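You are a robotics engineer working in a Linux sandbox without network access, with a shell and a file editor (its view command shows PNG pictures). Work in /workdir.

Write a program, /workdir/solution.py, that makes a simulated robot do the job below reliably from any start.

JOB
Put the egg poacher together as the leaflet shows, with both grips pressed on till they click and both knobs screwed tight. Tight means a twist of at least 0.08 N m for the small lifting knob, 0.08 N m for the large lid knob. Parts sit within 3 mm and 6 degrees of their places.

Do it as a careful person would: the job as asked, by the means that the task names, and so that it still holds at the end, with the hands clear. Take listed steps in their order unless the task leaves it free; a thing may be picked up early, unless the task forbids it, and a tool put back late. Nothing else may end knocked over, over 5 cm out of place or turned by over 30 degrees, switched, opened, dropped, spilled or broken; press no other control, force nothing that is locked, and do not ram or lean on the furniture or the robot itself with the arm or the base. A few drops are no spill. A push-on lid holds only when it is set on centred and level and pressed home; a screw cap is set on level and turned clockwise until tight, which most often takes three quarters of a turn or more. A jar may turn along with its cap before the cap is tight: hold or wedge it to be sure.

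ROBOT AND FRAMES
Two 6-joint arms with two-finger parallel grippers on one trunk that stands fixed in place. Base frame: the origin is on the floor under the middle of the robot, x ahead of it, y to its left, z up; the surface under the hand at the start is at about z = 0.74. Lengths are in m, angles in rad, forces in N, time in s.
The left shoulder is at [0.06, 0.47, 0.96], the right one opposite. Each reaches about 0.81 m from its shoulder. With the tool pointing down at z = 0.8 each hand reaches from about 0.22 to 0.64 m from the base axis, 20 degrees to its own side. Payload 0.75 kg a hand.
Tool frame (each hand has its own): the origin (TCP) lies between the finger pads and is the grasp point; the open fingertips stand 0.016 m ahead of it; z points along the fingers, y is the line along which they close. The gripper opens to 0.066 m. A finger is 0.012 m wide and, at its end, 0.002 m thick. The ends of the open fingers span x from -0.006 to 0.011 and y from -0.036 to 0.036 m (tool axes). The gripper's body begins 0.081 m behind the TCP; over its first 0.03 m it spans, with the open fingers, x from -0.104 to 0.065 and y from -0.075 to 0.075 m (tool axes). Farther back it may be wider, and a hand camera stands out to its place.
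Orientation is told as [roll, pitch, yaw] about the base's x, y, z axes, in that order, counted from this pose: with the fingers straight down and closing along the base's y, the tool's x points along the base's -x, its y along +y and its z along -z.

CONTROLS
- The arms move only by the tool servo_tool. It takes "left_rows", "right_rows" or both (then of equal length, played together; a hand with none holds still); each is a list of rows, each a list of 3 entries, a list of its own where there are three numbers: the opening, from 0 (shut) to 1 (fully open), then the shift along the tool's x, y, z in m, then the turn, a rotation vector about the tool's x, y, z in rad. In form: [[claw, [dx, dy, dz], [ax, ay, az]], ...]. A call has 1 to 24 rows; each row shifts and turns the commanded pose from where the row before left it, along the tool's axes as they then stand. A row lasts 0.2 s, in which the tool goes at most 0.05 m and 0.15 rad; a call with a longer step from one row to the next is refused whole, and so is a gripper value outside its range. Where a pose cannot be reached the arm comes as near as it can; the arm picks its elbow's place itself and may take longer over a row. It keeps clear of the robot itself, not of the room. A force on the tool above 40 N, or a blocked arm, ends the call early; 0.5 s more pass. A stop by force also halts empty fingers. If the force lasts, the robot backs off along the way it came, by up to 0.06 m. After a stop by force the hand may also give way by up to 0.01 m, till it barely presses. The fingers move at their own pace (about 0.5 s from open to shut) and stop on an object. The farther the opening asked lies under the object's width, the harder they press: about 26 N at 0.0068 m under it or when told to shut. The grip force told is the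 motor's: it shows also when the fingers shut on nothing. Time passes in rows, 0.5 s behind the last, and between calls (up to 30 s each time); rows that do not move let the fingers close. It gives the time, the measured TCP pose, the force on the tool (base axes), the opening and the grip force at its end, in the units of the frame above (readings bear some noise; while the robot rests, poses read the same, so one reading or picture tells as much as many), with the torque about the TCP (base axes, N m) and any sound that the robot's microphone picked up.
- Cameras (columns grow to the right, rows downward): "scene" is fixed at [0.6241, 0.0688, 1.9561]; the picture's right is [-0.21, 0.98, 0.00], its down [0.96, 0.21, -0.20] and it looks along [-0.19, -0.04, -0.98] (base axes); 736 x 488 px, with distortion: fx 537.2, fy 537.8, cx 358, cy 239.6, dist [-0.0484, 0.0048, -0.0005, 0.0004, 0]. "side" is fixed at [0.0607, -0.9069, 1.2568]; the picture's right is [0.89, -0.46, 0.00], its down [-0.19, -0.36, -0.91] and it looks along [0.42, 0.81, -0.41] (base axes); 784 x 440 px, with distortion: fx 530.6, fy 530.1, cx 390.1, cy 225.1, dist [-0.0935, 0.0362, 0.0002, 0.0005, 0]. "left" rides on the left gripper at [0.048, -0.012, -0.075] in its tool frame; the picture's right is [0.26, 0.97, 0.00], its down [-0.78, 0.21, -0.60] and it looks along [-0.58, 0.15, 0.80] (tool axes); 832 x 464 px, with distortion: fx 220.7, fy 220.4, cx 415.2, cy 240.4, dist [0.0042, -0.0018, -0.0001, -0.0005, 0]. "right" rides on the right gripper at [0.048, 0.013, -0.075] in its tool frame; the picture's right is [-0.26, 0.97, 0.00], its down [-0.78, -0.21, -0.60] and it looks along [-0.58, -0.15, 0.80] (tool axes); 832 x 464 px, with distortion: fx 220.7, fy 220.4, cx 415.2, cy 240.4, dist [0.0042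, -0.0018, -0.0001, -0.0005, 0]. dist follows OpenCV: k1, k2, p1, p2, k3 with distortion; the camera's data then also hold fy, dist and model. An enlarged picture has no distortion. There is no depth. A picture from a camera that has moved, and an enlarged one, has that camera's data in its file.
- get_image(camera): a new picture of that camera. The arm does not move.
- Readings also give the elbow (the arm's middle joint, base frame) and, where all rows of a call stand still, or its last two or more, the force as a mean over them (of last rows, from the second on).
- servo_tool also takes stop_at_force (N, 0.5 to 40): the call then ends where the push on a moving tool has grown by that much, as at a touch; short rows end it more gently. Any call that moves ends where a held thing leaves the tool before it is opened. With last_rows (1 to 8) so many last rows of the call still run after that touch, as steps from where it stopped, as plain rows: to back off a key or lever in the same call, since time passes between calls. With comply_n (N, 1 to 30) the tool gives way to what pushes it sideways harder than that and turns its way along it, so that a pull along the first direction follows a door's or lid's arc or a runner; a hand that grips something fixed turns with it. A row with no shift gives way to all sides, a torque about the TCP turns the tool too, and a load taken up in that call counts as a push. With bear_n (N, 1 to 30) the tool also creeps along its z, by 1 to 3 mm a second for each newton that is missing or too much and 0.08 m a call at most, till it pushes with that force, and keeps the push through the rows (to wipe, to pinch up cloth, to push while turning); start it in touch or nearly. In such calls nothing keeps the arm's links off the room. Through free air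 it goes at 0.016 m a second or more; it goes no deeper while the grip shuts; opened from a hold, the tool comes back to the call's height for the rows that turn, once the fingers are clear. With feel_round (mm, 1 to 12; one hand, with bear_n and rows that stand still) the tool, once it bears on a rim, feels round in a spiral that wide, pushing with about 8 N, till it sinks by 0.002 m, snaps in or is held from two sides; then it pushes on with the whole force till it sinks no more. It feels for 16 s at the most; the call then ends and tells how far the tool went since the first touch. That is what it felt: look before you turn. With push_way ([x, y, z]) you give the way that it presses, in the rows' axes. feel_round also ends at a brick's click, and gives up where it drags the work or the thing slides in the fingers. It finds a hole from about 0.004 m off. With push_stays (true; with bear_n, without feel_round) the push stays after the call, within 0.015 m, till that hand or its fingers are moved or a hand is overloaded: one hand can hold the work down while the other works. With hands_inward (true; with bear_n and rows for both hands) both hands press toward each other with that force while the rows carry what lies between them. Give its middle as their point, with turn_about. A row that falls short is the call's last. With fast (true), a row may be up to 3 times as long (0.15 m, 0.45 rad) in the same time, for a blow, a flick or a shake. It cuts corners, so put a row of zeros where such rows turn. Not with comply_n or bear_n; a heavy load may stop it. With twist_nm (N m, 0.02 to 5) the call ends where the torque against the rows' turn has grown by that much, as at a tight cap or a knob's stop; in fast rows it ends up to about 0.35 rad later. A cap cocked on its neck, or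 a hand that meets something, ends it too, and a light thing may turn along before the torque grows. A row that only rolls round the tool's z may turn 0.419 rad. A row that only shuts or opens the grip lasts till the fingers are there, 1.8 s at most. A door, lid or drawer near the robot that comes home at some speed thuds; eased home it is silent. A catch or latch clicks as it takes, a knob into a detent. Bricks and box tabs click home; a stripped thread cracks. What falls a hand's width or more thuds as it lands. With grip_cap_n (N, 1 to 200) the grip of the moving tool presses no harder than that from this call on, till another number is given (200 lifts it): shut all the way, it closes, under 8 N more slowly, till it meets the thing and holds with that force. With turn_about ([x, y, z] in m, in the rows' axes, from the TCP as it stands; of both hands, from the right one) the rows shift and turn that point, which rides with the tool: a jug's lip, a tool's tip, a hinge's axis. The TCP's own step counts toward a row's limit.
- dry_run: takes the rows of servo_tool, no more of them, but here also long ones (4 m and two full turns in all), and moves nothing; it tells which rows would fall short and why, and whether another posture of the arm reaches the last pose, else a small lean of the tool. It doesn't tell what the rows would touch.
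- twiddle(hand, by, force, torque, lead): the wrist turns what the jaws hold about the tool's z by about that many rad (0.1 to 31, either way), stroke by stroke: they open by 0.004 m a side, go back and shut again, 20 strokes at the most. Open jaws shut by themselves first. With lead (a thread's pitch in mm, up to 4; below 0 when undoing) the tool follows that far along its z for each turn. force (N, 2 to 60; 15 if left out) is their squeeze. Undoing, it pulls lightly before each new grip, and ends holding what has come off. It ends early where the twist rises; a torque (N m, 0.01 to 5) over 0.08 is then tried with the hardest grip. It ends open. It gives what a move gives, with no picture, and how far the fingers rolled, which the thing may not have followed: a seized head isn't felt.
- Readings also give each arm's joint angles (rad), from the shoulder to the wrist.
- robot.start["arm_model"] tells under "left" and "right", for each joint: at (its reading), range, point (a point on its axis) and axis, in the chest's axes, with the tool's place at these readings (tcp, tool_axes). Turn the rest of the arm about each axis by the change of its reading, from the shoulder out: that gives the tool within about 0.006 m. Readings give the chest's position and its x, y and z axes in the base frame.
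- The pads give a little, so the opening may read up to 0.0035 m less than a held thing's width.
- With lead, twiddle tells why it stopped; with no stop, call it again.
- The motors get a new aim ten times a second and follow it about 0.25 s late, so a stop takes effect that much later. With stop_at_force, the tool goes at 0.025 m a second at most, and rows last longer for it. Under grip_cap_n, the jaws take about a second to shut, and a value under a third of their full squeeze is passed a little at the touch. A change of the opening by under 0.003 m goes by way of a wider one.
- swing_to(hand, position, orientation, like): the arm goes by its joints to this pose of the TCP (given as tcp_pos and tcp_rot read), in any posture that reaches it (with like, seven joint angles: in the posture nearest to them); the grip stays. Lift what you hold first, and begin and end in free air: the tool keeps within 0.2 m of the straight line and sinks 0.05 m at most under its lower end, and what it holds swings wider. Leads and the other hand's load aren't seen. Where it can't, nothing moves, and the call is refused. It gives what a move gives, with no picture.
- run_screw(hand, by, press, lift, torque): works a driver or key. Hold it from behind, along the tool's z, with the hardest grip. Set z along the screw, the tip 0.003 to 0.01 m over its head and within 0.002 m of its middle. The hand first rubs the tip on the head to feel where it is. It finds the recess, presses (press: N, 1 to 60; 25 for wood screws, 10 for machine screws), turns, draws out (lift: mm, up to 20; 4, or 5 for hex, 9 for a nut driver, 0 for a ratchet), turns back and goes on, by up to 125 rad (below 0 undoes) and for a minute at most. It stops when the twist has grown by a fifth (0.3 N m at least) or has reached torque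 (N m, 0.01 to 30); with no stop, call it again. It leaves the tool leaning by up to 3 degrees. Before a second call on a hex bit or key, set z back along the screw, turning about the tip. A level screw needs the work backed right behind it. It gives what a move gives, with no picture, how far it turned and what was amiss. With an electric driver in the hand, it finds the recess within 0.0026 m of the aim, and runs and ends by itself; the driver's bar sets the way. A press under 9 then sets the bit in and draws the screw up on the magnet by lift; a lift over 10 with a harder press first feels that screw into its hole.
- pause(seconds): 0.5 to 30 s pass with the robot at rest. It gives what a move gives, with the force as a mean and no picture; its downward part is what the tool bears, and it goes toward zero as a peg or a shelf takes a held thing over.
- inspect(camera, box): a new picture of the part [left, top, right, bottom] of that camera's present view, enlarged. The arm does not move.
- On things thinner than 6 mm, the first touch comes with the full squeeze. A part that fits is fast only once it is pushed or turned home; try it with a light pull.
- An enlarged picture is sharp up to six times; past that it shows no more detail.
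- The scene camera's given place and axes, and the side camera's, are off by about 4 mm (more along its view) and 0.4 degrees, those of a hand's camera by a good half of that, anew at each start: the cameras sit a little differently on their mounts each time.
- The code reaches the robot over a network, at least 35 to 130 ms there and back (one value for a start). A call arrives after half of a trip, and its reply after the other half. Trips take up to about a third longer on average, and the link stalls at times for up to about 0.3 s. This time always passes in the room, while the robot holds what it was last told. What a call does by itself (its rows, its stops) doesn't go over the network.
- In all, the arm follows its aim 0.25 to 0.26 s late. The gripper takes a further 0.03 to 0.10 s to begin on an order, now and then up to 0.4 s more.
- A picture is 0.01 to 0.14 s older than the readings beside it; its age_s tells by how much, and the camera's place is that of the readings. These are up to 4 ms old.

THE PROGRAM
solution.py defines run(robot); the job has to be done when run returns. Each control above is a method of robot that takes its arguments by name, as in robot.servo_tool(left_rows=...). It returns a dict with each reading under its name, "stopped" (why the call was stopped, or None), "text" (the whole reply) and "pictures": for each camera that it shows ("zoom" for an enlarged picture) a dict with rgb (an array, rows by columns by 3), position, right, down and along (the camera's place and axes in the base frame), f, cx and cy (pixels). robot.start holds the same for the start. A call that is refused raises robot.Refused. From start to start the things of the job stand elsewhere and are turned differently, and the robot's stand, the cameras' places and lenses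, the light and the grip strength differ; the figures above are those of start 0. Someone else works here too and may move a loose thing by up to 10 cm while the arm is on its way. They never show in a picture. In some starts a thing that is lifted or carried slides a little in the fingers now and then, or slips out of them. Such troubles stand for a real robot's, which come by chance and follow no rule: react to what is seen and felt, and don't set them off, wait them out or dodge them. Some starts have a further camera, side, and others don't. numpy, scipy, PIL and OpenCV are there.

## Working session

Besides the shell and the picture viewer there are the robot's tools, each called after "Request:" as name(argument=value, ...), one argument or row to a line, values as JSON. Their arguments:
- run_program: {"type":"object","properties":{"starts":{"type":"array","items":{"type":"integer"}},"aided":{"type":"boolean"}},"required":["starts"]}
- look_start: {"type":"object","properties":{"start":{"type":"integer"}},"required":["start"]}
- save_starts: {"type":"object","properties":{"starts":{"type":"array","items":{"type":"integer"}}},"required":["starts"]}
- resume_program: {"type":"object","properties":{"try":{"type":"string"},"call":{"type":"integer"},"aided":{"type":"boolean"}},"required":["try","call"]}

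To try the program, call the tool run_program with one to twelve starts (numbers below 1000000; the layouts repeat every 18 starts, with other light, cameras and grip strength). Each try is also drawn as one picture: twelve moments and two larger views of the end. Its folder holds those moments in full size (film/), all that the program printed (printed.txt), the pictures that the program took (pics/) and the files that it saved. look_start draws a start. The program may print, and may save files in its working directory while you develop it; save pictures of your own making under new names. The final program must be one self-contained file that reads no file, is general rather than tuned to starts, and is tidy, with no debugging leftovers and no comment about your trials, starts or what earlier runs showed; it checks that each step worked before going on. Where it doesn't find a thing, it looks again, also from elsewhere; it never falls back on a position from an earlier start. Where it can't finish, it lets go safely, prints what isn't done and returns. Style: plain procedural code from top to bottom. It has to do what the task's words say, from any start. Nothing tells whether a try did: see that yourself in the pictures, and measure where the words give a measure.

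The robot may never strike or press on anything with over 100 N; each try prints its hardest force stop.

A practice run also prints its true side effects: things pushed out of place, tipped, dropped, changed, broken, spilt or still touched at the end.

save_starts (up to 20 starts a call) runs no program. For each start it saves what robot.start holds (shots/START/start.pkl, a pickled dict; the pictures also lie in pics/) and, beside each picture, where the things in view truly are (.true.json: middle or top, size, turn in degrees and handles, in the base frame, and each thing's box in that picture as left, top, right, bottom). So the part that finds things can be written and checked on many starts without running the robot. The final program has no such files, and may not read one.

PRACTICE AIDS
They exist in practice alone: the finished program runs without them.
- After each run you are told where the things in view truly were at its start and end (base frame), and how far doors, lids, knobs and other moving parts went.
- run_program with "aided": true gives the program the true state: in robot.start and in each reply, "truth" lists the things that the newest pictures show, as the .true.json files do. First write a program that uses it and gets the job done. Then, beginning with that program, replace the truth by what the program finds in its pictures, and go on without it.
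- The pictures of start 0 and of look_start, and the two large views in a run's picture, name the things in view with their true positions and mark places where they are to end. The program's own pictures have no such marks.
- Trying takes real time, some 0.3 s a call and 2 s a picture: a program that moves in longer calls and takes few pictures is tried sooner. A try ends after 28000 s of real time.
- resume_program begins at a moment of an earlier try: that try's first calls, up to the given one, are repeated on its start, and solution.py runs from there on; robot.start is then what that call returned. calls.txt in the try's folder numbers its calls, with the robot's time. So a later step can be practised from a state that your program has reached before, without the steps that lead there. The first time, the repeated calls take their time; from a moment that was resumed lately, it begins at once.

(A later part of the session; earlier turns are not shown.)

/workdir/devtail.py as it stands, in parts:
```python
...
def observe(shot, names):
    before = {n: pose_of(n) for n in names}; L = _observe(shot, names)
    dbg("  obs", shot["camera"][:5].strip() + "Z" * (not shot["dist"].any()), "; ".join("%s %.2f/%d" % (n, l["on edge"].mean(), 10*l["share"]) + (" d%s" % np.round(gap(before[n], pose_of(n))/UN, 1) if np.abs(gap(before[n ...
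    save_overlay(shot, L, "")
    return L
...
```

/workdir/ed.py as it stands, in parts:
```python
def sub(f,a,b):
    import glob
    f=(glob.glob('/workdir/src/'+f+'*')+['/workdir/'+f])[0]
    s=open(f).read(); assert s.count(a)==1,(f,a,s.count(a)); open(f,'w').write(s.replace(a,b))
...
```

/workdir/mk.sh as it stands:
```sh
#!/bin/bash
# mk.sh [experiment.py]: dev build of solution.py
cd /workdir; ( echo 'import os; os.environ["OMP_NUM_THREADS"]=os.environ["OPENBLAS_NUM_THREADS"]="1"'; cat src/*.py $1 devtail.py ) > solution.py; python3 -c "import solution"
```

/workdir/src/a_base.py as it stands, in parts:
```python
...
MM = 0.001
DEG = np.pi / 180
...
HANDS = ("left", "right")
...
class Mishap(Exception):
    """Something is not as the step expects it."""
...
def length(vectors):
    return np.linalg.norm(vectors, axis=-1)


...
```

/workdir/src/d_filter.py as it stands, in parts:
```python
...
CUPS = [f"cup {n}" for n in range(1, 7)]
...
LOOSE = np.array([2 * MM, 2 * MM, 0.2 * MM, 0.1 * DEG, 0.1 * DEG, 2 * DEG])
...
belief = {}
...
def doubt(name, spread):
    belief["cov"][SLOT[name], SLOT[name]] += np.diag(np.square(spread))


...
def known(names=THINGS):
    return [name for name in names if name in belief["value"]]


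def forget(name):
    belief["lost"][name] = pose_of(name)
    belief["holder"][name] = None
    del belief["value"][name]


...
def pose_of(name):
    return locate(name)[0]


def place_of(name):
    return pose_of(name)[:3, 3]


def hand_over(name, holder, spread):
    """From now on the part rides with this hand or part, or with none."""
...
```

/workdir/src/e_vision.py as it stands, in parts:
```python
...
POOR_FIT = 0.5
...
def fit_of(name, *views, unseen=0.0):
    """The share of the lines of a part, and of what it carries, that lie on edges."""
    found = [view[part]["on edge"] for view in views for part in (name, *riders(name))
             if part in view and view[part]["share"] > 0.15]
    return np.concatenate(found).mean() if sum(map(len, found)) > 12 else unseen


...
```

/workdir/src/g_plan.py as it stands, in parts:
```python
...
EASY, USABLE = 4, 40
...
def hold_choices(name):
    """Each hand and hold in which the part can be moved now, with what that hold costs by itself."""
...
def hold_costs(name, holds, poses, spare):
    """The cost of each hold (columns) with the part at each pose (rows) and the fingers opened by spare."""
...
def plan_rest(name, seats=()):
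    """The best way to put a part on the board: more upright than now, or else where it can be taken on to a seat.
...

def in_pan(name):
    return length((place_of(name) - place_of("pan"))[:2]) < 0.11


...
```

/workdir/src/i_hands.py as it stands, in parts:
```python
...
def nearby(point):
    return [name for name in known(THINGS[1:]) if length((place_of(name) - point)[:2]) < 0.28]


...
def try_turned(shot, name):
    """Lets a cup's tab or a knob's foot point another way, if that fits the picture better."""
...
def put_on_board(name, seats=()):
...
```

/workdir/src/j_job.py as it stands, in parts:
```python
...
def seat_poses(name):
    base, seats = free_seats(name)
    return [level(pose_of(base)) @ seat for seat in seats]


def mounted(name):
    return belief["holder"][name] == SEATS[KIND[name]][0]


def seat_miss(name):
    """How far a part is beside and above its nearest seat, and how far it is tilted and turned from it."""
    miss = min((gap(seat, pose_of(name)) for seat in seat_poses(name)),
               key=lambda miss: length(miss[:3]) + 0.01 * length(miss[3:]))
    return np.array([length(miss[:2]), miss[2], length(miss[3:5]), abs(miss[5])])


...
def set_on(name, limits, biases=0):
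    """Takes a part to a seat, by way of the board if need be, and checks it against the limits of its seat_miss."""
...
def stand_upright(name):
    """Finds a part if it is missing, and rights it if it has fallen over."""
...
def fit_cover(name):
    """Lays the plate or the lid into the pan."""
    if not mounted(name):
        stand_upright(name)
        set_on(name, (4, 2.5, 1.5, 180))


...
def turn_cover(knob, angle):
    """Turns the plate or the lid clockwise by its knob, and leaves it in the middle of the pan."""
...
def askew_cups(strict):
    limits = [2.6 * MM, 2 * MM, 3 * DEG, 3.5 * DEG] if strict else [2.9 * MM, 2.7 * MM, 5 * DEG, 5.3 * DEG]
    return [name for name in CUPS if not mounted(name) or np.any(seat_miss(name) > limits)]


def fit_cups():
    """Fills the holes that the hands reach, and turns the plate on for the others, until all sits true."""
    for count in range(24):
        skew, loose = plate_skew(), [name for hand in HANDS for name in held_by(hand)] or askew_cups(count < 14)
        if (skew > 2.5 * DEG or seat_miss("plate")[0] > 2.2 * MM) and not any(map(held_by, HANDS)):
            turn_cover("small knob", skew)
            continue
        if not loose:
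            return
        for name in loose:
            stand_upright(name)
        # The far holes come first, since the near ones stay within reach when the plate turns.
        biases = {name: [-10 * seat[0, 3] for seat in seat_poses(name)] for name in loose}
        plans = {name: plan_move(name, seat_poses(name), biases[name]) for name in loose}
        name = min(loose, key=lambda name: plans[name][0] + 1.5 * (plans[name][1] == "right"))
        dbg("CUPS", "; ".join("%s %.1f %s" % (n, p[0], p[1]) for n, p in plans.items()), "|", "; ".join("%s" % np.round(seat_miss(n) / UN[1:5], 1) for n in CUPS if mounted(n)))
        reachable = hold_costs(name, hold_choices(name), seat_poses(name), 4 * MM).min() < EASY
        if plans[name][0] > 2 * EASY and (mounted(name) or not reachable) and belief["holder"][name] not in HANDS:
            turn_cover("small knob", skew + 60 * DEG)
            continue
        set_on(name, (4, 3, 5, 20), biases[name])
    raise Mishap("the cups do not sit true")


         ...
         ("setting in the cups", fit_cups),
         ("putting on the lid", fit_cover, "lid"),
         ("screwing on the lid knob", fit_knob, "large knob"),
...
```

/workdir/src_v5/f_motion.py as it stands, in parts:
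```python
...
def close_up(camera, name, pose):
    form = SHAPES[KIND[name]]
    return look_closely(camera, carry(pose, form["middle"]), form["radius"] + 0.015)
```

```bash
cd /workdir && cat src/e_vision.py
```

```text
# ---------------------------------------------------------------- fitting outlines to pictures

WAYS = 8
POOR_FIT = 0.5
NUDGED = np.array([4 * MM, 4 * MM, 2 * MM, 2 * DEG, 2 * DEG, 4 * DEG])
RANDOM = np.random.default_rng(0)


def camera_pose(picture):
    axes = Rotation.from_matrix(np.c_[picture["right"], picture["down"], picture["along"]]).as_matrix()
    return frame(picture["position"], axes)


def make_shot(camera, picture):
    image = cv2.GaussianBlur(np.float32(picture["rgb"]), (0, 0), 0.8)
    red, green, blue = np.moveaxis(image + 4, 2, 0)
    tints = {"yellow": np.clip((np.log(green / blue) - 1.5 * np.abs(np.log(red / green)) - 0.14) / 0.2, 0, 1),
             "red": np.clip((0.66 - green / red) / 0.12, 0, 1) * np.clip((blue / green - 0.62) / 0.12, 0, 1),
             "grey": np.clip((blue / red - 0.62) / 0.24, 0, 0.5), "light": 3 * np.log(red)}
    return {"camera": camera if camera == "scene" else camera + " camera", "image": image, "tints": tints,
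            "focal": np.array([picture["f"], picture.get("fy", picture["f"])]),
            "centre": np.array([picture["cx"], picture["cy"]]), "dist": np.array(picture.get("dist", np.zeros(5))),
            "size": np.array(image.shape[1::-1])}


def project(shot, points):
    """Pixels of points in the camera's frame."""
    x, y = np.clip(points[..., :2] / np.maximum(points[..., 2:], 1e-4), -2.5, 2.5).T
    k1, k2, p1, p2, k3 = shot["dist"]
    r2 = np.minimum(x * x + y * y, 1.2 * np.sum((shot["size"] / 2 / shot["focal"]) ** 2))
    scale = 1 + r2 * (k1 + r2 * (k2 + r2 * k3))
    bent = [x * scale + 2 * p1 * x * y + p2 * (r2 + 2 * x * x), y * scale + 2 * p2 * x * y + p1 * (r2 + 2 * y * y)]
    return np.array(bent).T * shot["focal"] + shot["centre"]


def inside(shot, pixels, border=4):
    return np.all((pixels >= border) & (pixels < shot["size"] - border), -1)


def sample(image, pixels):
    pixels = np.float32(pixels)
    return cv2.remap(image, pixels[..., 0], pixels[..., 1], cv2.INTER_LINEAR, borderMode=cv2.BORDER_REPLICATE)


def scenery():
    """Pose, its slope and shape of all that can show in a picture."""
    forms = {name: SHAPES[KIND[name]] for name in known()}
    forms.update({hand: fingers(belief["reading"][hand + "_grip_width"]) for hand in HANDS})
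    return {name: (*locate(name), form) for name, form in forms.items()}


def arm_balls(hand, joints, tool):
    """Middles and radii of balls that enclose an arm and its hand, all but the fingers."""
    points = arm_chain(hand, joints)[0]
    links = np.r_[np.linspace(points[1], points[2], 7), np.linspace(points[2], points[3], 7)]
    body = [(0, y, -0.075) for y in (-0.06, -0.03, 0, 0.03, 0.06)] + [(0.045, 0, -0.075)]
    body += [(x, 0, -0.11) for x in (-0.085, -0.045, 0)] + [(0, 0, -0.15)]
    return np.r_[links, carry(tool, body)], np.repeat([0.055, 0.034, 0.045], [14, 9, 1])


def hidden_by_arms(shot, scene, eye, points):
    hidden = np.zeros(len(points), bool)
    rays = points - eye
    for hand in HANDS:
        middles, radii = arm_balls(hand, belief["joints"][hand], scene[hand][0])
        if shot["camera"] == hand + " camera":
            middles, radii = middles[:14], radii[:14]
        nearest = np.clip(rays @ (middles - eye).T / np.sum(rays ** 2, 1)[:, None], 0, 1)
        hidden |= np.any(length(eye + nearest[..., None] * rays[:, None] - middles) < radii, 1)
    return hidden


def visible_lines(shot, names):
    """For each name, the points of its lines that should show in the picture, in its own frame."""
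    scene, camera = scenery(), pose_of(shot["camera"])
    eye, lines = camera[:3, 3], {}
    for name in names:
        pose, _, form = scene[name]
        own_eye = carry(inverse(pose), eye)
        middle = carry(inverse(camera) @ pose, form["middle"])
        spacing = 6 * max(middle[2], 0.07) / shot["focal"][0]
        points, ways, outs, outline = shape_lines(form, own_eye, spacing)
        seen = carry(inverse(camera) @ pose, points)
        keep = np.flatnonzero((seen[:, 2] > 0.02) & inside(shot, project(shot, seen)))
        keep = keep[~shape_hides(form, own_eye, points[keep] + 0.4 * MM * outs[keep])]
        for other, (other_pose, _, other_form) in scene.items():
            if other not in (name, "board") and len(keep):
                spots = carry(inverse(other_pose) @ pose, points[keep] + 1.5 * MM * unit(own_eye - points[keep]))
                keep = keep[~shape_hides(other_form, carry(inverse(other_pose), eye), spots,
                                         1.2 * MM if other in HANDS else -1.5 * MM)]
        keep = keep[~hidden_by_arms(shot, scene, eye, carry(pose, points[keep]))]
        if len(keep) >= 6:
            lines[name] = {"points": points[keep], "ways": ways[keep], "outs": outs[keep], "outline": outline[keep],
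                           "tint": form["tint"], "share": len(keep) / len(points)}
    return lines


def draw_lines(shot, lines):
    """Adds to the lines their pixels and normals as now believed, and how the pixels move with the thing."""
    camera, camera_slope = locate(shot["camera"])
    for name, line in lines.items():
        pose, slope = locate(name)
        view = inverse(camera) @ pose
        seen = carry(view, line["points"])
        pixels = project(shot, seen)
        flow = np.stack([(project(shot, seen + 1e-5 * axis) - pixels) / 1e-5 for axis in camera[:3, :3]], 2)
        along, out = (np.einsum("nij,nj->ni", flow, line[key] @ pose[:3, :3].T) for key in ("ways", "outs"))
        normals = unit(along[:, ::-1] * [1, -1])
        normals *= np.where(np.sum(normals * out, 1) < 0, -1, 1)[:, None]
        arms = line["points"] @ pose[:3, :3].T
        flow = np.dstack([flow, np.cross(arms[:, None], flow)])
        line.update(pixels=pixels, normals=normals, flow=flow, across=np.einsum("ni,nij->nj", normals, flow),
                    slope=slope - lever(pose[:3, 3] - camera[:3, 3]) @ camera_slope,
                    noise=np.hypot(0.45, 0.15 * MM * shot["focal"][0] / np.maximum(seen[:, 2], 0.02)))


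def edge_maps(shot):
    """For each of WAYS directions, how clearly each pixel lies on an edge that faces that way (0 to 255)."""
    if "edges" not in shot:
        image = shot["image"]
        soft = cv2.GaussianBlur(image, (0, 0), 2.5)
        light = soft.mean(2, keepdims=True) + 20
        dx, dy = (cv2.Sobel(image - 0.7 * soft, -1, *order, scale=1 / 8) / light for order in ((1, 0), (0, 1)))
        xx, xy, yy = np.sum(dx * dx, 2), np.sum(dx * dy, 2), np.sum(dy * dy, 2)
        total = xx + yy + 1e-9
        strength = 255 * total / (total + 0.04 ** 2)
        shot["edges"] = [np.uint8(strength * np.clip((float(np.cos(a)) * (xx - yy) + float(np.sin(a)) * 2 * xy)
                                                     / total * 2.2 - 1.1, 0, 1))
                         for a in np.arange(WAYS) * 2 * np.pi / WAYS]
    return shot["edges"]


def near_edge_maps(shot, reach):
    size = 2 * int(reach) + 1
    return np.array([cv2.blur(cv2.dilate(edges, np.ones((size, size), np.uint8)), (size, size))
                     for edges in edge_maps(shot)])


def line_scores(shot, maps, pixels, normals, tint, outline, reach):
    """How well each point of each trial placing (trials by points by 2) lies on an edge of the right kind."""
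    def index(spots):
        spots = np.clip(np.rint(spots), 0, shot["size"] - 1).astype(np.int32)
        return spots[..., 1], spots[..., 0]

    ways = np.rint(np.arctan2(normals[..., 1], normals[..., 0]) * WAYS / np.pi).astype(int) % WAYS
    scores = maps[(ways, *index(pixels))] / np.float32(255)
    if tint:
        step = (reach + 1) * normals
        fall = shot["tints"][tint][index(pixels - step)] - shot["tints"][tint][index(pixels + step)]
        scores = scores + fall.clip(-1, 1) * outline
    return scores * inside(shot, pixels, 1)


def edge_profiles(shot, line, reach):
    """Looks across each point of a line, in half pixels; gives where the edges lie, how strong and how clear."""
    steps = np.arange(-reach - 1.5, reach + 1.6, 0.5)
    spots = line["pixels"][:, None] + steps[:, None] * line["normals"][:, None]
    along = line["normals"][:, None, ::-1] * [1.5, -1.5]
    before, middle, after = (sample(shot["image"], spots + k * along) for k in (-1, 0, 1))
    colours = (before + middle + after) / 3
    light = colours.mean((1, 2))[:, None] + 20
    change = length(colours[:, 2:] - colours[:, :-2]) / light
    sideways, trust = length(after - before)[:, 2:-2] / 3 / light, 1
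    if line["tint"] == "red":
        # A red part ends where the red ends; an edge with bright red beyond it is only that of its shaded side.
        red = sample(shot["tints"]["red"], spots) * line["outline"][:, None]
        glow = np.pad(red * colours[..., 0], ((0, 0), (0, 3)), "edge")[:, 7:] / (np.percentile(red * colours[..., 0], 95) + 1)
        trust = 1 - 0.85 * np.clip((glow - 0.3) / 0.15, 0, 1)
        change = np.hypot(change, 0.08 * (red[:, 2:] - red[:, :-2]))
    low, peak, high = change[:, :-2], change[:, 1:-1], change[:, 2:]
    clear = trust * peak ** 2 / (peak ** 2 + 0.04 ** 2) * (peak >= low) * (peak > high) * (sideways < 0.6 * peak)
    return steps[2:-2] + 0.25 * np.clip((high - low) / np.maximum(2 * peak - low - high, 1e-9), -1, 1), peak, clear


def doubtful_modes(lines):
    """The changes of the belief, each of one standard deviation, that move the lines most, and by how many pixels."""
    values, vectors = eigh(belief["cov"], driver="ev")
    root = vectors * np.sqrt(values.clip(0))
    moves = np.concatenate([line["across"] @ (line["slope"] @ root) for line in lines.values()])
    modes = eigh(moves.T @ moves, driver="ev")[1]
    sizes = np.percentile(np.abs(moves @ modes), 97, axis=0) + 1e-9
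    chosen = np.argsort(-sizes)[:np.clip(np.sum(sizes > 0.7), 1, 14)]
    return root @ modes[:, chosen], sizes[chosen]


def search_widely(shot, lines, modes, sizes):
    """Tries many mixtures of the modes, from coarse to fine, and returns the one that fits the picture best."""
    picks = {name: RANDOM.permutation(len(line["pixels"]))[:max(360 // len(lines), 40)] for name, line in lines.items()}
    flows = {name: np.float32(line["flow"][picks[name]] @ (line["slope"] @ modes)) for name, line in lines.items()}
    trials = np.r_[np.zeros((1, len(sizes))), 1.2 * RANDOM.standard_normal((1500, len(sizes)))]
    reach = np.clip(sizes.max() / 2, 2, 16)
    for _ in range(int(np.log(reach) / np.log(1.6)) + 2):
        maps = near_edge_maps(shot, reach)
        scores = np.hstack([line_scores(shot, maps, np.float32(line["pixels"][picks[name]])
                                        + np.moveaxis(flows[name] @ np.float32(trials.T), 2, 0),
                                        np.float32(line["normals"][picks[name]]), line["tint"],
                                        line["outline"][picks[name]], reach) for name, line in lines.items()])
        best = trials[np.argsort(0.004 * np.sum(trials ** 2, 1) - scores.mean(1))[:40]]
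        steps = np.minimum(reach / sizes / np.sqrt(len(sizes)) * 1.5, 0.6)
        trials = np.r_[best, np.repeat(best, 14, 0) + steps * RANDOM.standard_normal((560, len(sizes)))]
        reach = max(reach / 1.6, 1)
    return best[0]


def search_nearby(shot, lines, modes, sizes, mixture):
    """Lets many mixtures near the one that is drawn slide onto their nearest edges, and returns the best."""
    across = np.concatenate([line["across"] @ line["slope"] @ modes for line in lines.values()])
    noise = np.concatenate([line["noise"] for line in lines.values()])
    places, _, clear = (np.concatenate(part) for part in zip(*(edge_profiles(shot, line, 18) for line in lines.values())))
    below = np.maximum.accumulate(np.where(clear > 0.3, places, -99), 1)
    above = np.minimum.accumulate(np.where(clear > 0.3, places, 99)[:, ::-1], 1)[:, ::-1]
    nearest, clear = np.where(places - below < above - places, below, above), cv2.dilate(clear, np.ones((1, 7)))
    trials = mixture + RANDOM.standard_normal((120, len(sizes))) * np.minimum(6 / sizes, 1.2) * RANDOM.random((120, 1))
    trials[0] = mixture
    for reach in (5, 4, 3, 2, 1.5, 1):
        moved = trials @ across.T - across @ mixture
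        index = np.arange(len(across)), np.clip(np.rint(2 * moved).astype(int) + places.shape[1] // 2, 0,
                                                places.shape[1] - 1)
        misses = nearest[index] - moved
        weights = 1 / (1 + (misses / np.maximum(reach, 2 * noise)) ** 2) ** 2
        normal = (weights[:, None] * across.T) @ across + 4 * np.eye(len(sizes))
        trials = trials + np.linalg.solve(normal, ((weights * misses) @ across - 4 * trials)[..., None])[..., 0]
    return trials[np.argmax(np.sum(weights * clear[index], 1) - 0.5 * np.sum(trials ** 2, 1))]


def line_equations(shot, line, reach):
    """The normal equations for a small change of the thing's pose that lays its lines on the picture's edges."""
    places, peak, clear = edge_profiles(shot, line, reach)
    pick = np.arange(len(places)), np.argmax(clear * peak ** 0.3 * np.exp(-0.7 * (places / reach) ** 2), 1)
    misses, clear, noise = places[pick], clear[pick], line["noise"]
    weights = clear * inside(shot, line["pixels"]) / (1 + (misses / np.maximum(2 * noise, reach / 2.5)) ** 2) ** 2
    line["on edge"] = (clear > 0.3) & (np.abs(misses) < 2.5 * noise)
    weights = weights / noise ** 2 / (2 + weights.sum() / 40)
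    return line["across"].T @ (weights[:, None] * line["across"]), line["across"].T @ (weights * misses)


def fit_lines(shot, names):
    """Fits the named things to a picture, updates the belief with those that fit, and returns their lines."""
    prior = belief["value"]
    lines = visible_lines(shot, names)
    if not lines:
        return lines
    draw_lines(shot, lines)
    modes, sizes = doubtful_modes(lines)
    mixture = search_widely(shot, lines, modes, sizes) if sizes.max() > 3 else 0 * sizes
    belief["value"] = changed(prior, modes @ mixture)
    draw_lines(shot, lines)
    change = modes @ search_nearby(shot, lines, modes, sizes, mixture)
    belief["value"] = changed(prior, change)
    lines = visible_lines(shot, names)
    for count, reach in enumerate((3, 2.5, 2.5, 2.5)):
        draw_lines(shot, lines)
        equations = {name: line_equations(shot, line, reach) for name, line in lines.items()}
        used = [name for name in lines if count == 0 or lines[name]["on edge"].mean() >= POOR_FIT]
        if not used:
            belief["value"] = prior
            return lines
        slope = np.concatenate([lines[name]["slope"] for name in used])
        weight = block_diag(*[equations[name][0] for name in used])
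        gain = filter_gain(slope, weight)
        change = gain @ (np.concatenate([equations[name][1] for name in used]) + weight @ slope @ change)
        belief["value"] = changed(prior, change)
    filter_narrow(gain, slope, weight)
    return lines


def fit_of(name, *views, unseen=0.0):
    """The share of the lines of a part, and of what it carries, that lie on edges."""
    found = [view[part]["on edge"] for view in views for part in (name, *riders(name))
             if part in view and view[part]["share"] > 0.15]
    return np.concatenate(found).mean() if sum(map(len, found)) > 12 else unseen


def try_fit(shot, name):
    """How well and where a part fits the picture; the belief stays as it is."""
    before = snapshot()
    fit, value = fit_of(name, fit_lines(shot, [name, *riders(name)])), belief["value"][name]
    recall(before)
    return fit, value


def observe(shot, names):
    """Like fit_lines, but a part that fits clearly better a little way off is taken to have shifted."""
    before = snapshot()
    lines = fit_lines(shot, names)
    after, shifts = snapshot(), {}
    for name in [name for name in THINGS if name in lines and fit_of(name, lines, unseen=1) < 0.75]:
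        holder = belief["holder"][name]
        if holder in THINGS and name in FASTENED or any(name in riders(base) for base in shifts):
            continue
        doubt(name, 2 * SLIDING if holder in HANDS else NUDGED if holder or name in LARGE[1:] else 2 * LOOSE)
        fit, value = try_fit(shot, name)
        likely = holder != "plate" or length(value[:2, 3] - belief["value"][name][:2, 3]) < 5 * MM
        if likely and fit > max(fit_of(name, lines) + 0.12, 0.65):
            shifts[name] = value
        recall(after)
    if not shifts:
        return lines
    recall(before)
    for name, value in shifts.items():
        belief["value"][name] = value
        doubt(name, NUDGED / 2 if belief["holder"][name] or name in LARGE[1:] else LOOSE)
    return fit_lines(shot, names)
```

```bash
cd /workdir && cp -r src src_v6 && cat ed.py && cat > e_tmp.py <<'EOF'
from ed import *
sub('j', '''        for name in loose:
            stand_upright(name)
''', '''        for name in loose:
            stand_upright(name)
            if in_pan(name) and not belief["holder"][name]:
                hand_over(name, "plate", LOOSE)
        loose = [name for name in loose if mounted(name) and seat_miss(name)[1] > 4 * MM] or loose
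''')
sub('j', '''        reachable = hold_costs(name, hold_choices(name), seat_poses(name), 4 * MM).min() < EASY
        if plans[name][0] > 2 * EASY and (mounted(name) or not reachable) and belief["holder"][name] not in HANDS:
            turn_cover("small knob", skew + 60 * DEG)
            continue
        set_on(name, (4, 3, 5, 20), biases[name])
    raise Mishap("the cups do not sit true")
''', '''        if plans[name][0] > 2 * EASY and belief["holder"][name] not in HANDS and out_of_reach(name):
            turn_cover("small knob", skew + 60 * DEG)
        else:
            set_on(name, (4, 3, 5, 20), biases[name])
    raise Mishap("the cups do not sit true")


def fit_lid():
    """Puts the lid on. If that went wrong before, the lid is put aside and the cups are looked at and set right."""
    stand_upright("lid")
    if not mounted("lid") and ("lid" in belief["lost"] or in_pan("lid") or askew_cups(False)):
        if belief["holder"]["lid"] or in_pan("lid", 0.2):
            put_on_board("lid", seat_poses("lid"))
        for name in known(CUPS):
            shot = close_up("scene", name, pose_of(name))
            doubt(name, LOOSE)
            try_turned(shot, name)
            if fit_of(name, observe(shot, nearby(place_of(name))), unseen=1) < POOR_FIT:
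                forget(name)
        fit_cups()
    fit_cover("lid")
''')
sub('j', '''def fit_cups():''', '''def out_of_reach(name):
    """Whether the plate has to turn, for the hands to reach a free hole or to take this cup off the plate."""
    return (hold_costs(name, hold_choices(name), seat_poses(name), 4 * MM).min() >= EASY
            or mounted(name) and plan_rest(name)[0] > 2 * EASY)


def fit_cups():''')
sub('j', '''("putting on the lid", fit_cover, "lid")''', '''("putting on the lid", fit_lid)''')
sub('g', '''def in_pan(name):
    return length((place_of(name) - place_of("pan"))[:2]) < 0.11''', '''def in_pan(name, radius=0.11):
    return length((place_of(name) - place_of("pan"))[:2]) < radius''')
EOF
python3 e_tmp.py && ./mk.sh && grep -h -B2 -A3 "MISHAP" runs/020_start{9,12,14,16}/dbg.txt | grep -v obs | cut -c1-220 | head -40
```

```text
def sub(f,a,b):
    import glob
    f=(glob.glob('/workdir/src/'+f+'*')+['/workdir/'+f])[0]
    s=open(f).read(); assert s.count(a)==1,(f,a,s.count(a)); open(f,'w').write(s.replace(a,b))
def between(f,a,b,new):
    import glob
    f=(glob.glob('/workdir/src/'+f+'*')+['/workdir/'+f])[0]; s=open(f).read(); i=s.index(a); j=s.index(b,i) if b else len(s); open(f,'w').write(s[:i]+new+s[j:])
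[497 670s] swung0 d [ 0.7 -0.2  0.3 -0.2 -0.1 17.3] F [-4.6, 3.8, 1.0] [0.0, -0.01, 0.03] w 0.0002
[498 670s]   >> servo_tool stopped in row 1 (left hand): the held thing left the tool; the commanded pose is now the measured one []
[498 672s] MISHAP stopped in row 1 (left hand): the held thing left the tool; the commanded pose is now the measured one
[507 680s] STROKES left [  40.     14.92 -105.08]
--
[39 70s] MISHAP the grip 1 is not where it was
[48 78s]   cand grip 1 0.89 [407. 512. 747.] 92
[48 78s] find grip 1 0.89 (array([405., 509., 753.]), -46, 92, 0)
[57 78s] VIEW grip 1 left cost 0.4 [0.31 0.54 0.84]
--
[133 189s]   lift [ 0.  0. 20.]
[134 190s] MISHAP the fingers missed the plate
[140 200s]   cand plate 0.87 [561. 359. 753.] 0
[141 200s]   cand plate 0.88 [561. 359. 753.] 0
[142 200s]   cand plate 0.24 [820. -48. 752.] 0
--
[413 598s]   other cup 3 0.84 0.96 [-0.  0. 30.]
[413 598s] MISHAP the cup 3 lies otherwise than planned
[423 607s] CUPS cup 1 0.9 right; cup 2 0.9 right; cup 3 0.9 right | [ 0.5 -0.1  0.3  0.2]; [0.5 0.  0.3 1.1]; [0.7 0.1 0.5 0.5]
[423 607s] PLAN cup 1 right cost 0.9 pitch 25
[427 616s]   other cup 1 0.80 0.98 [ -0.   0. 145.]
[427 616s] MISHAP the cup 1 lies otherwise than planned
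[437 625s] CUPS cup 1 0.9 right; cup 2 0.9 right; cup 3 0.9 right | [ 0.5 -0.1  0.3  0.2]; [0.5 0.  0.3 1.2]; [0.6 0.3 0.4 0.5]
[437 625s] PLAN cup 1 right cost 0.9 pitch 25
--
[102 147s] inhand [ 0.07  0.05  0.55 -0.03 -0.36  0.07] 0.0181
[103 147s]   >> servo_tool stopped in row 8 (left hand): the held thing left the tool; the commanded pose is now the measured one []
[103 150s] MISHAP stopped in row 8 (left hand): the held thing left the tool; the commanded pose is now the measured one
[109 159s]   cand plate 0.87 [623. 349. 752.] 0
[110 159s]   cand plate 0.88 [623. 349. 752.] 0
[111 159s]   cand plate 0.13 [ 420. -171.  752.] 0
--
[121 166s] inhand [-0.25  0.07  0.56 -0.39 -0.45 -0.57] 0.0183
[122 166s]   >> servo_tool stopped in row 7 (left hand): the held thing left the tool; the commanded pose is now the measured one []
[122 169s] MISHAP stopped in row 7 (left hand): the held thing left the tool; the commanded pose is now the measured one
[128 178s]   cand plate 0.95 [573. 281. 752.] 0
[128 178s] find plate 0.95 (array([573., 281., 752.]), -30, 0, 12)
[138 178s] PLAN plate left cost 0.7 pitch 35
```

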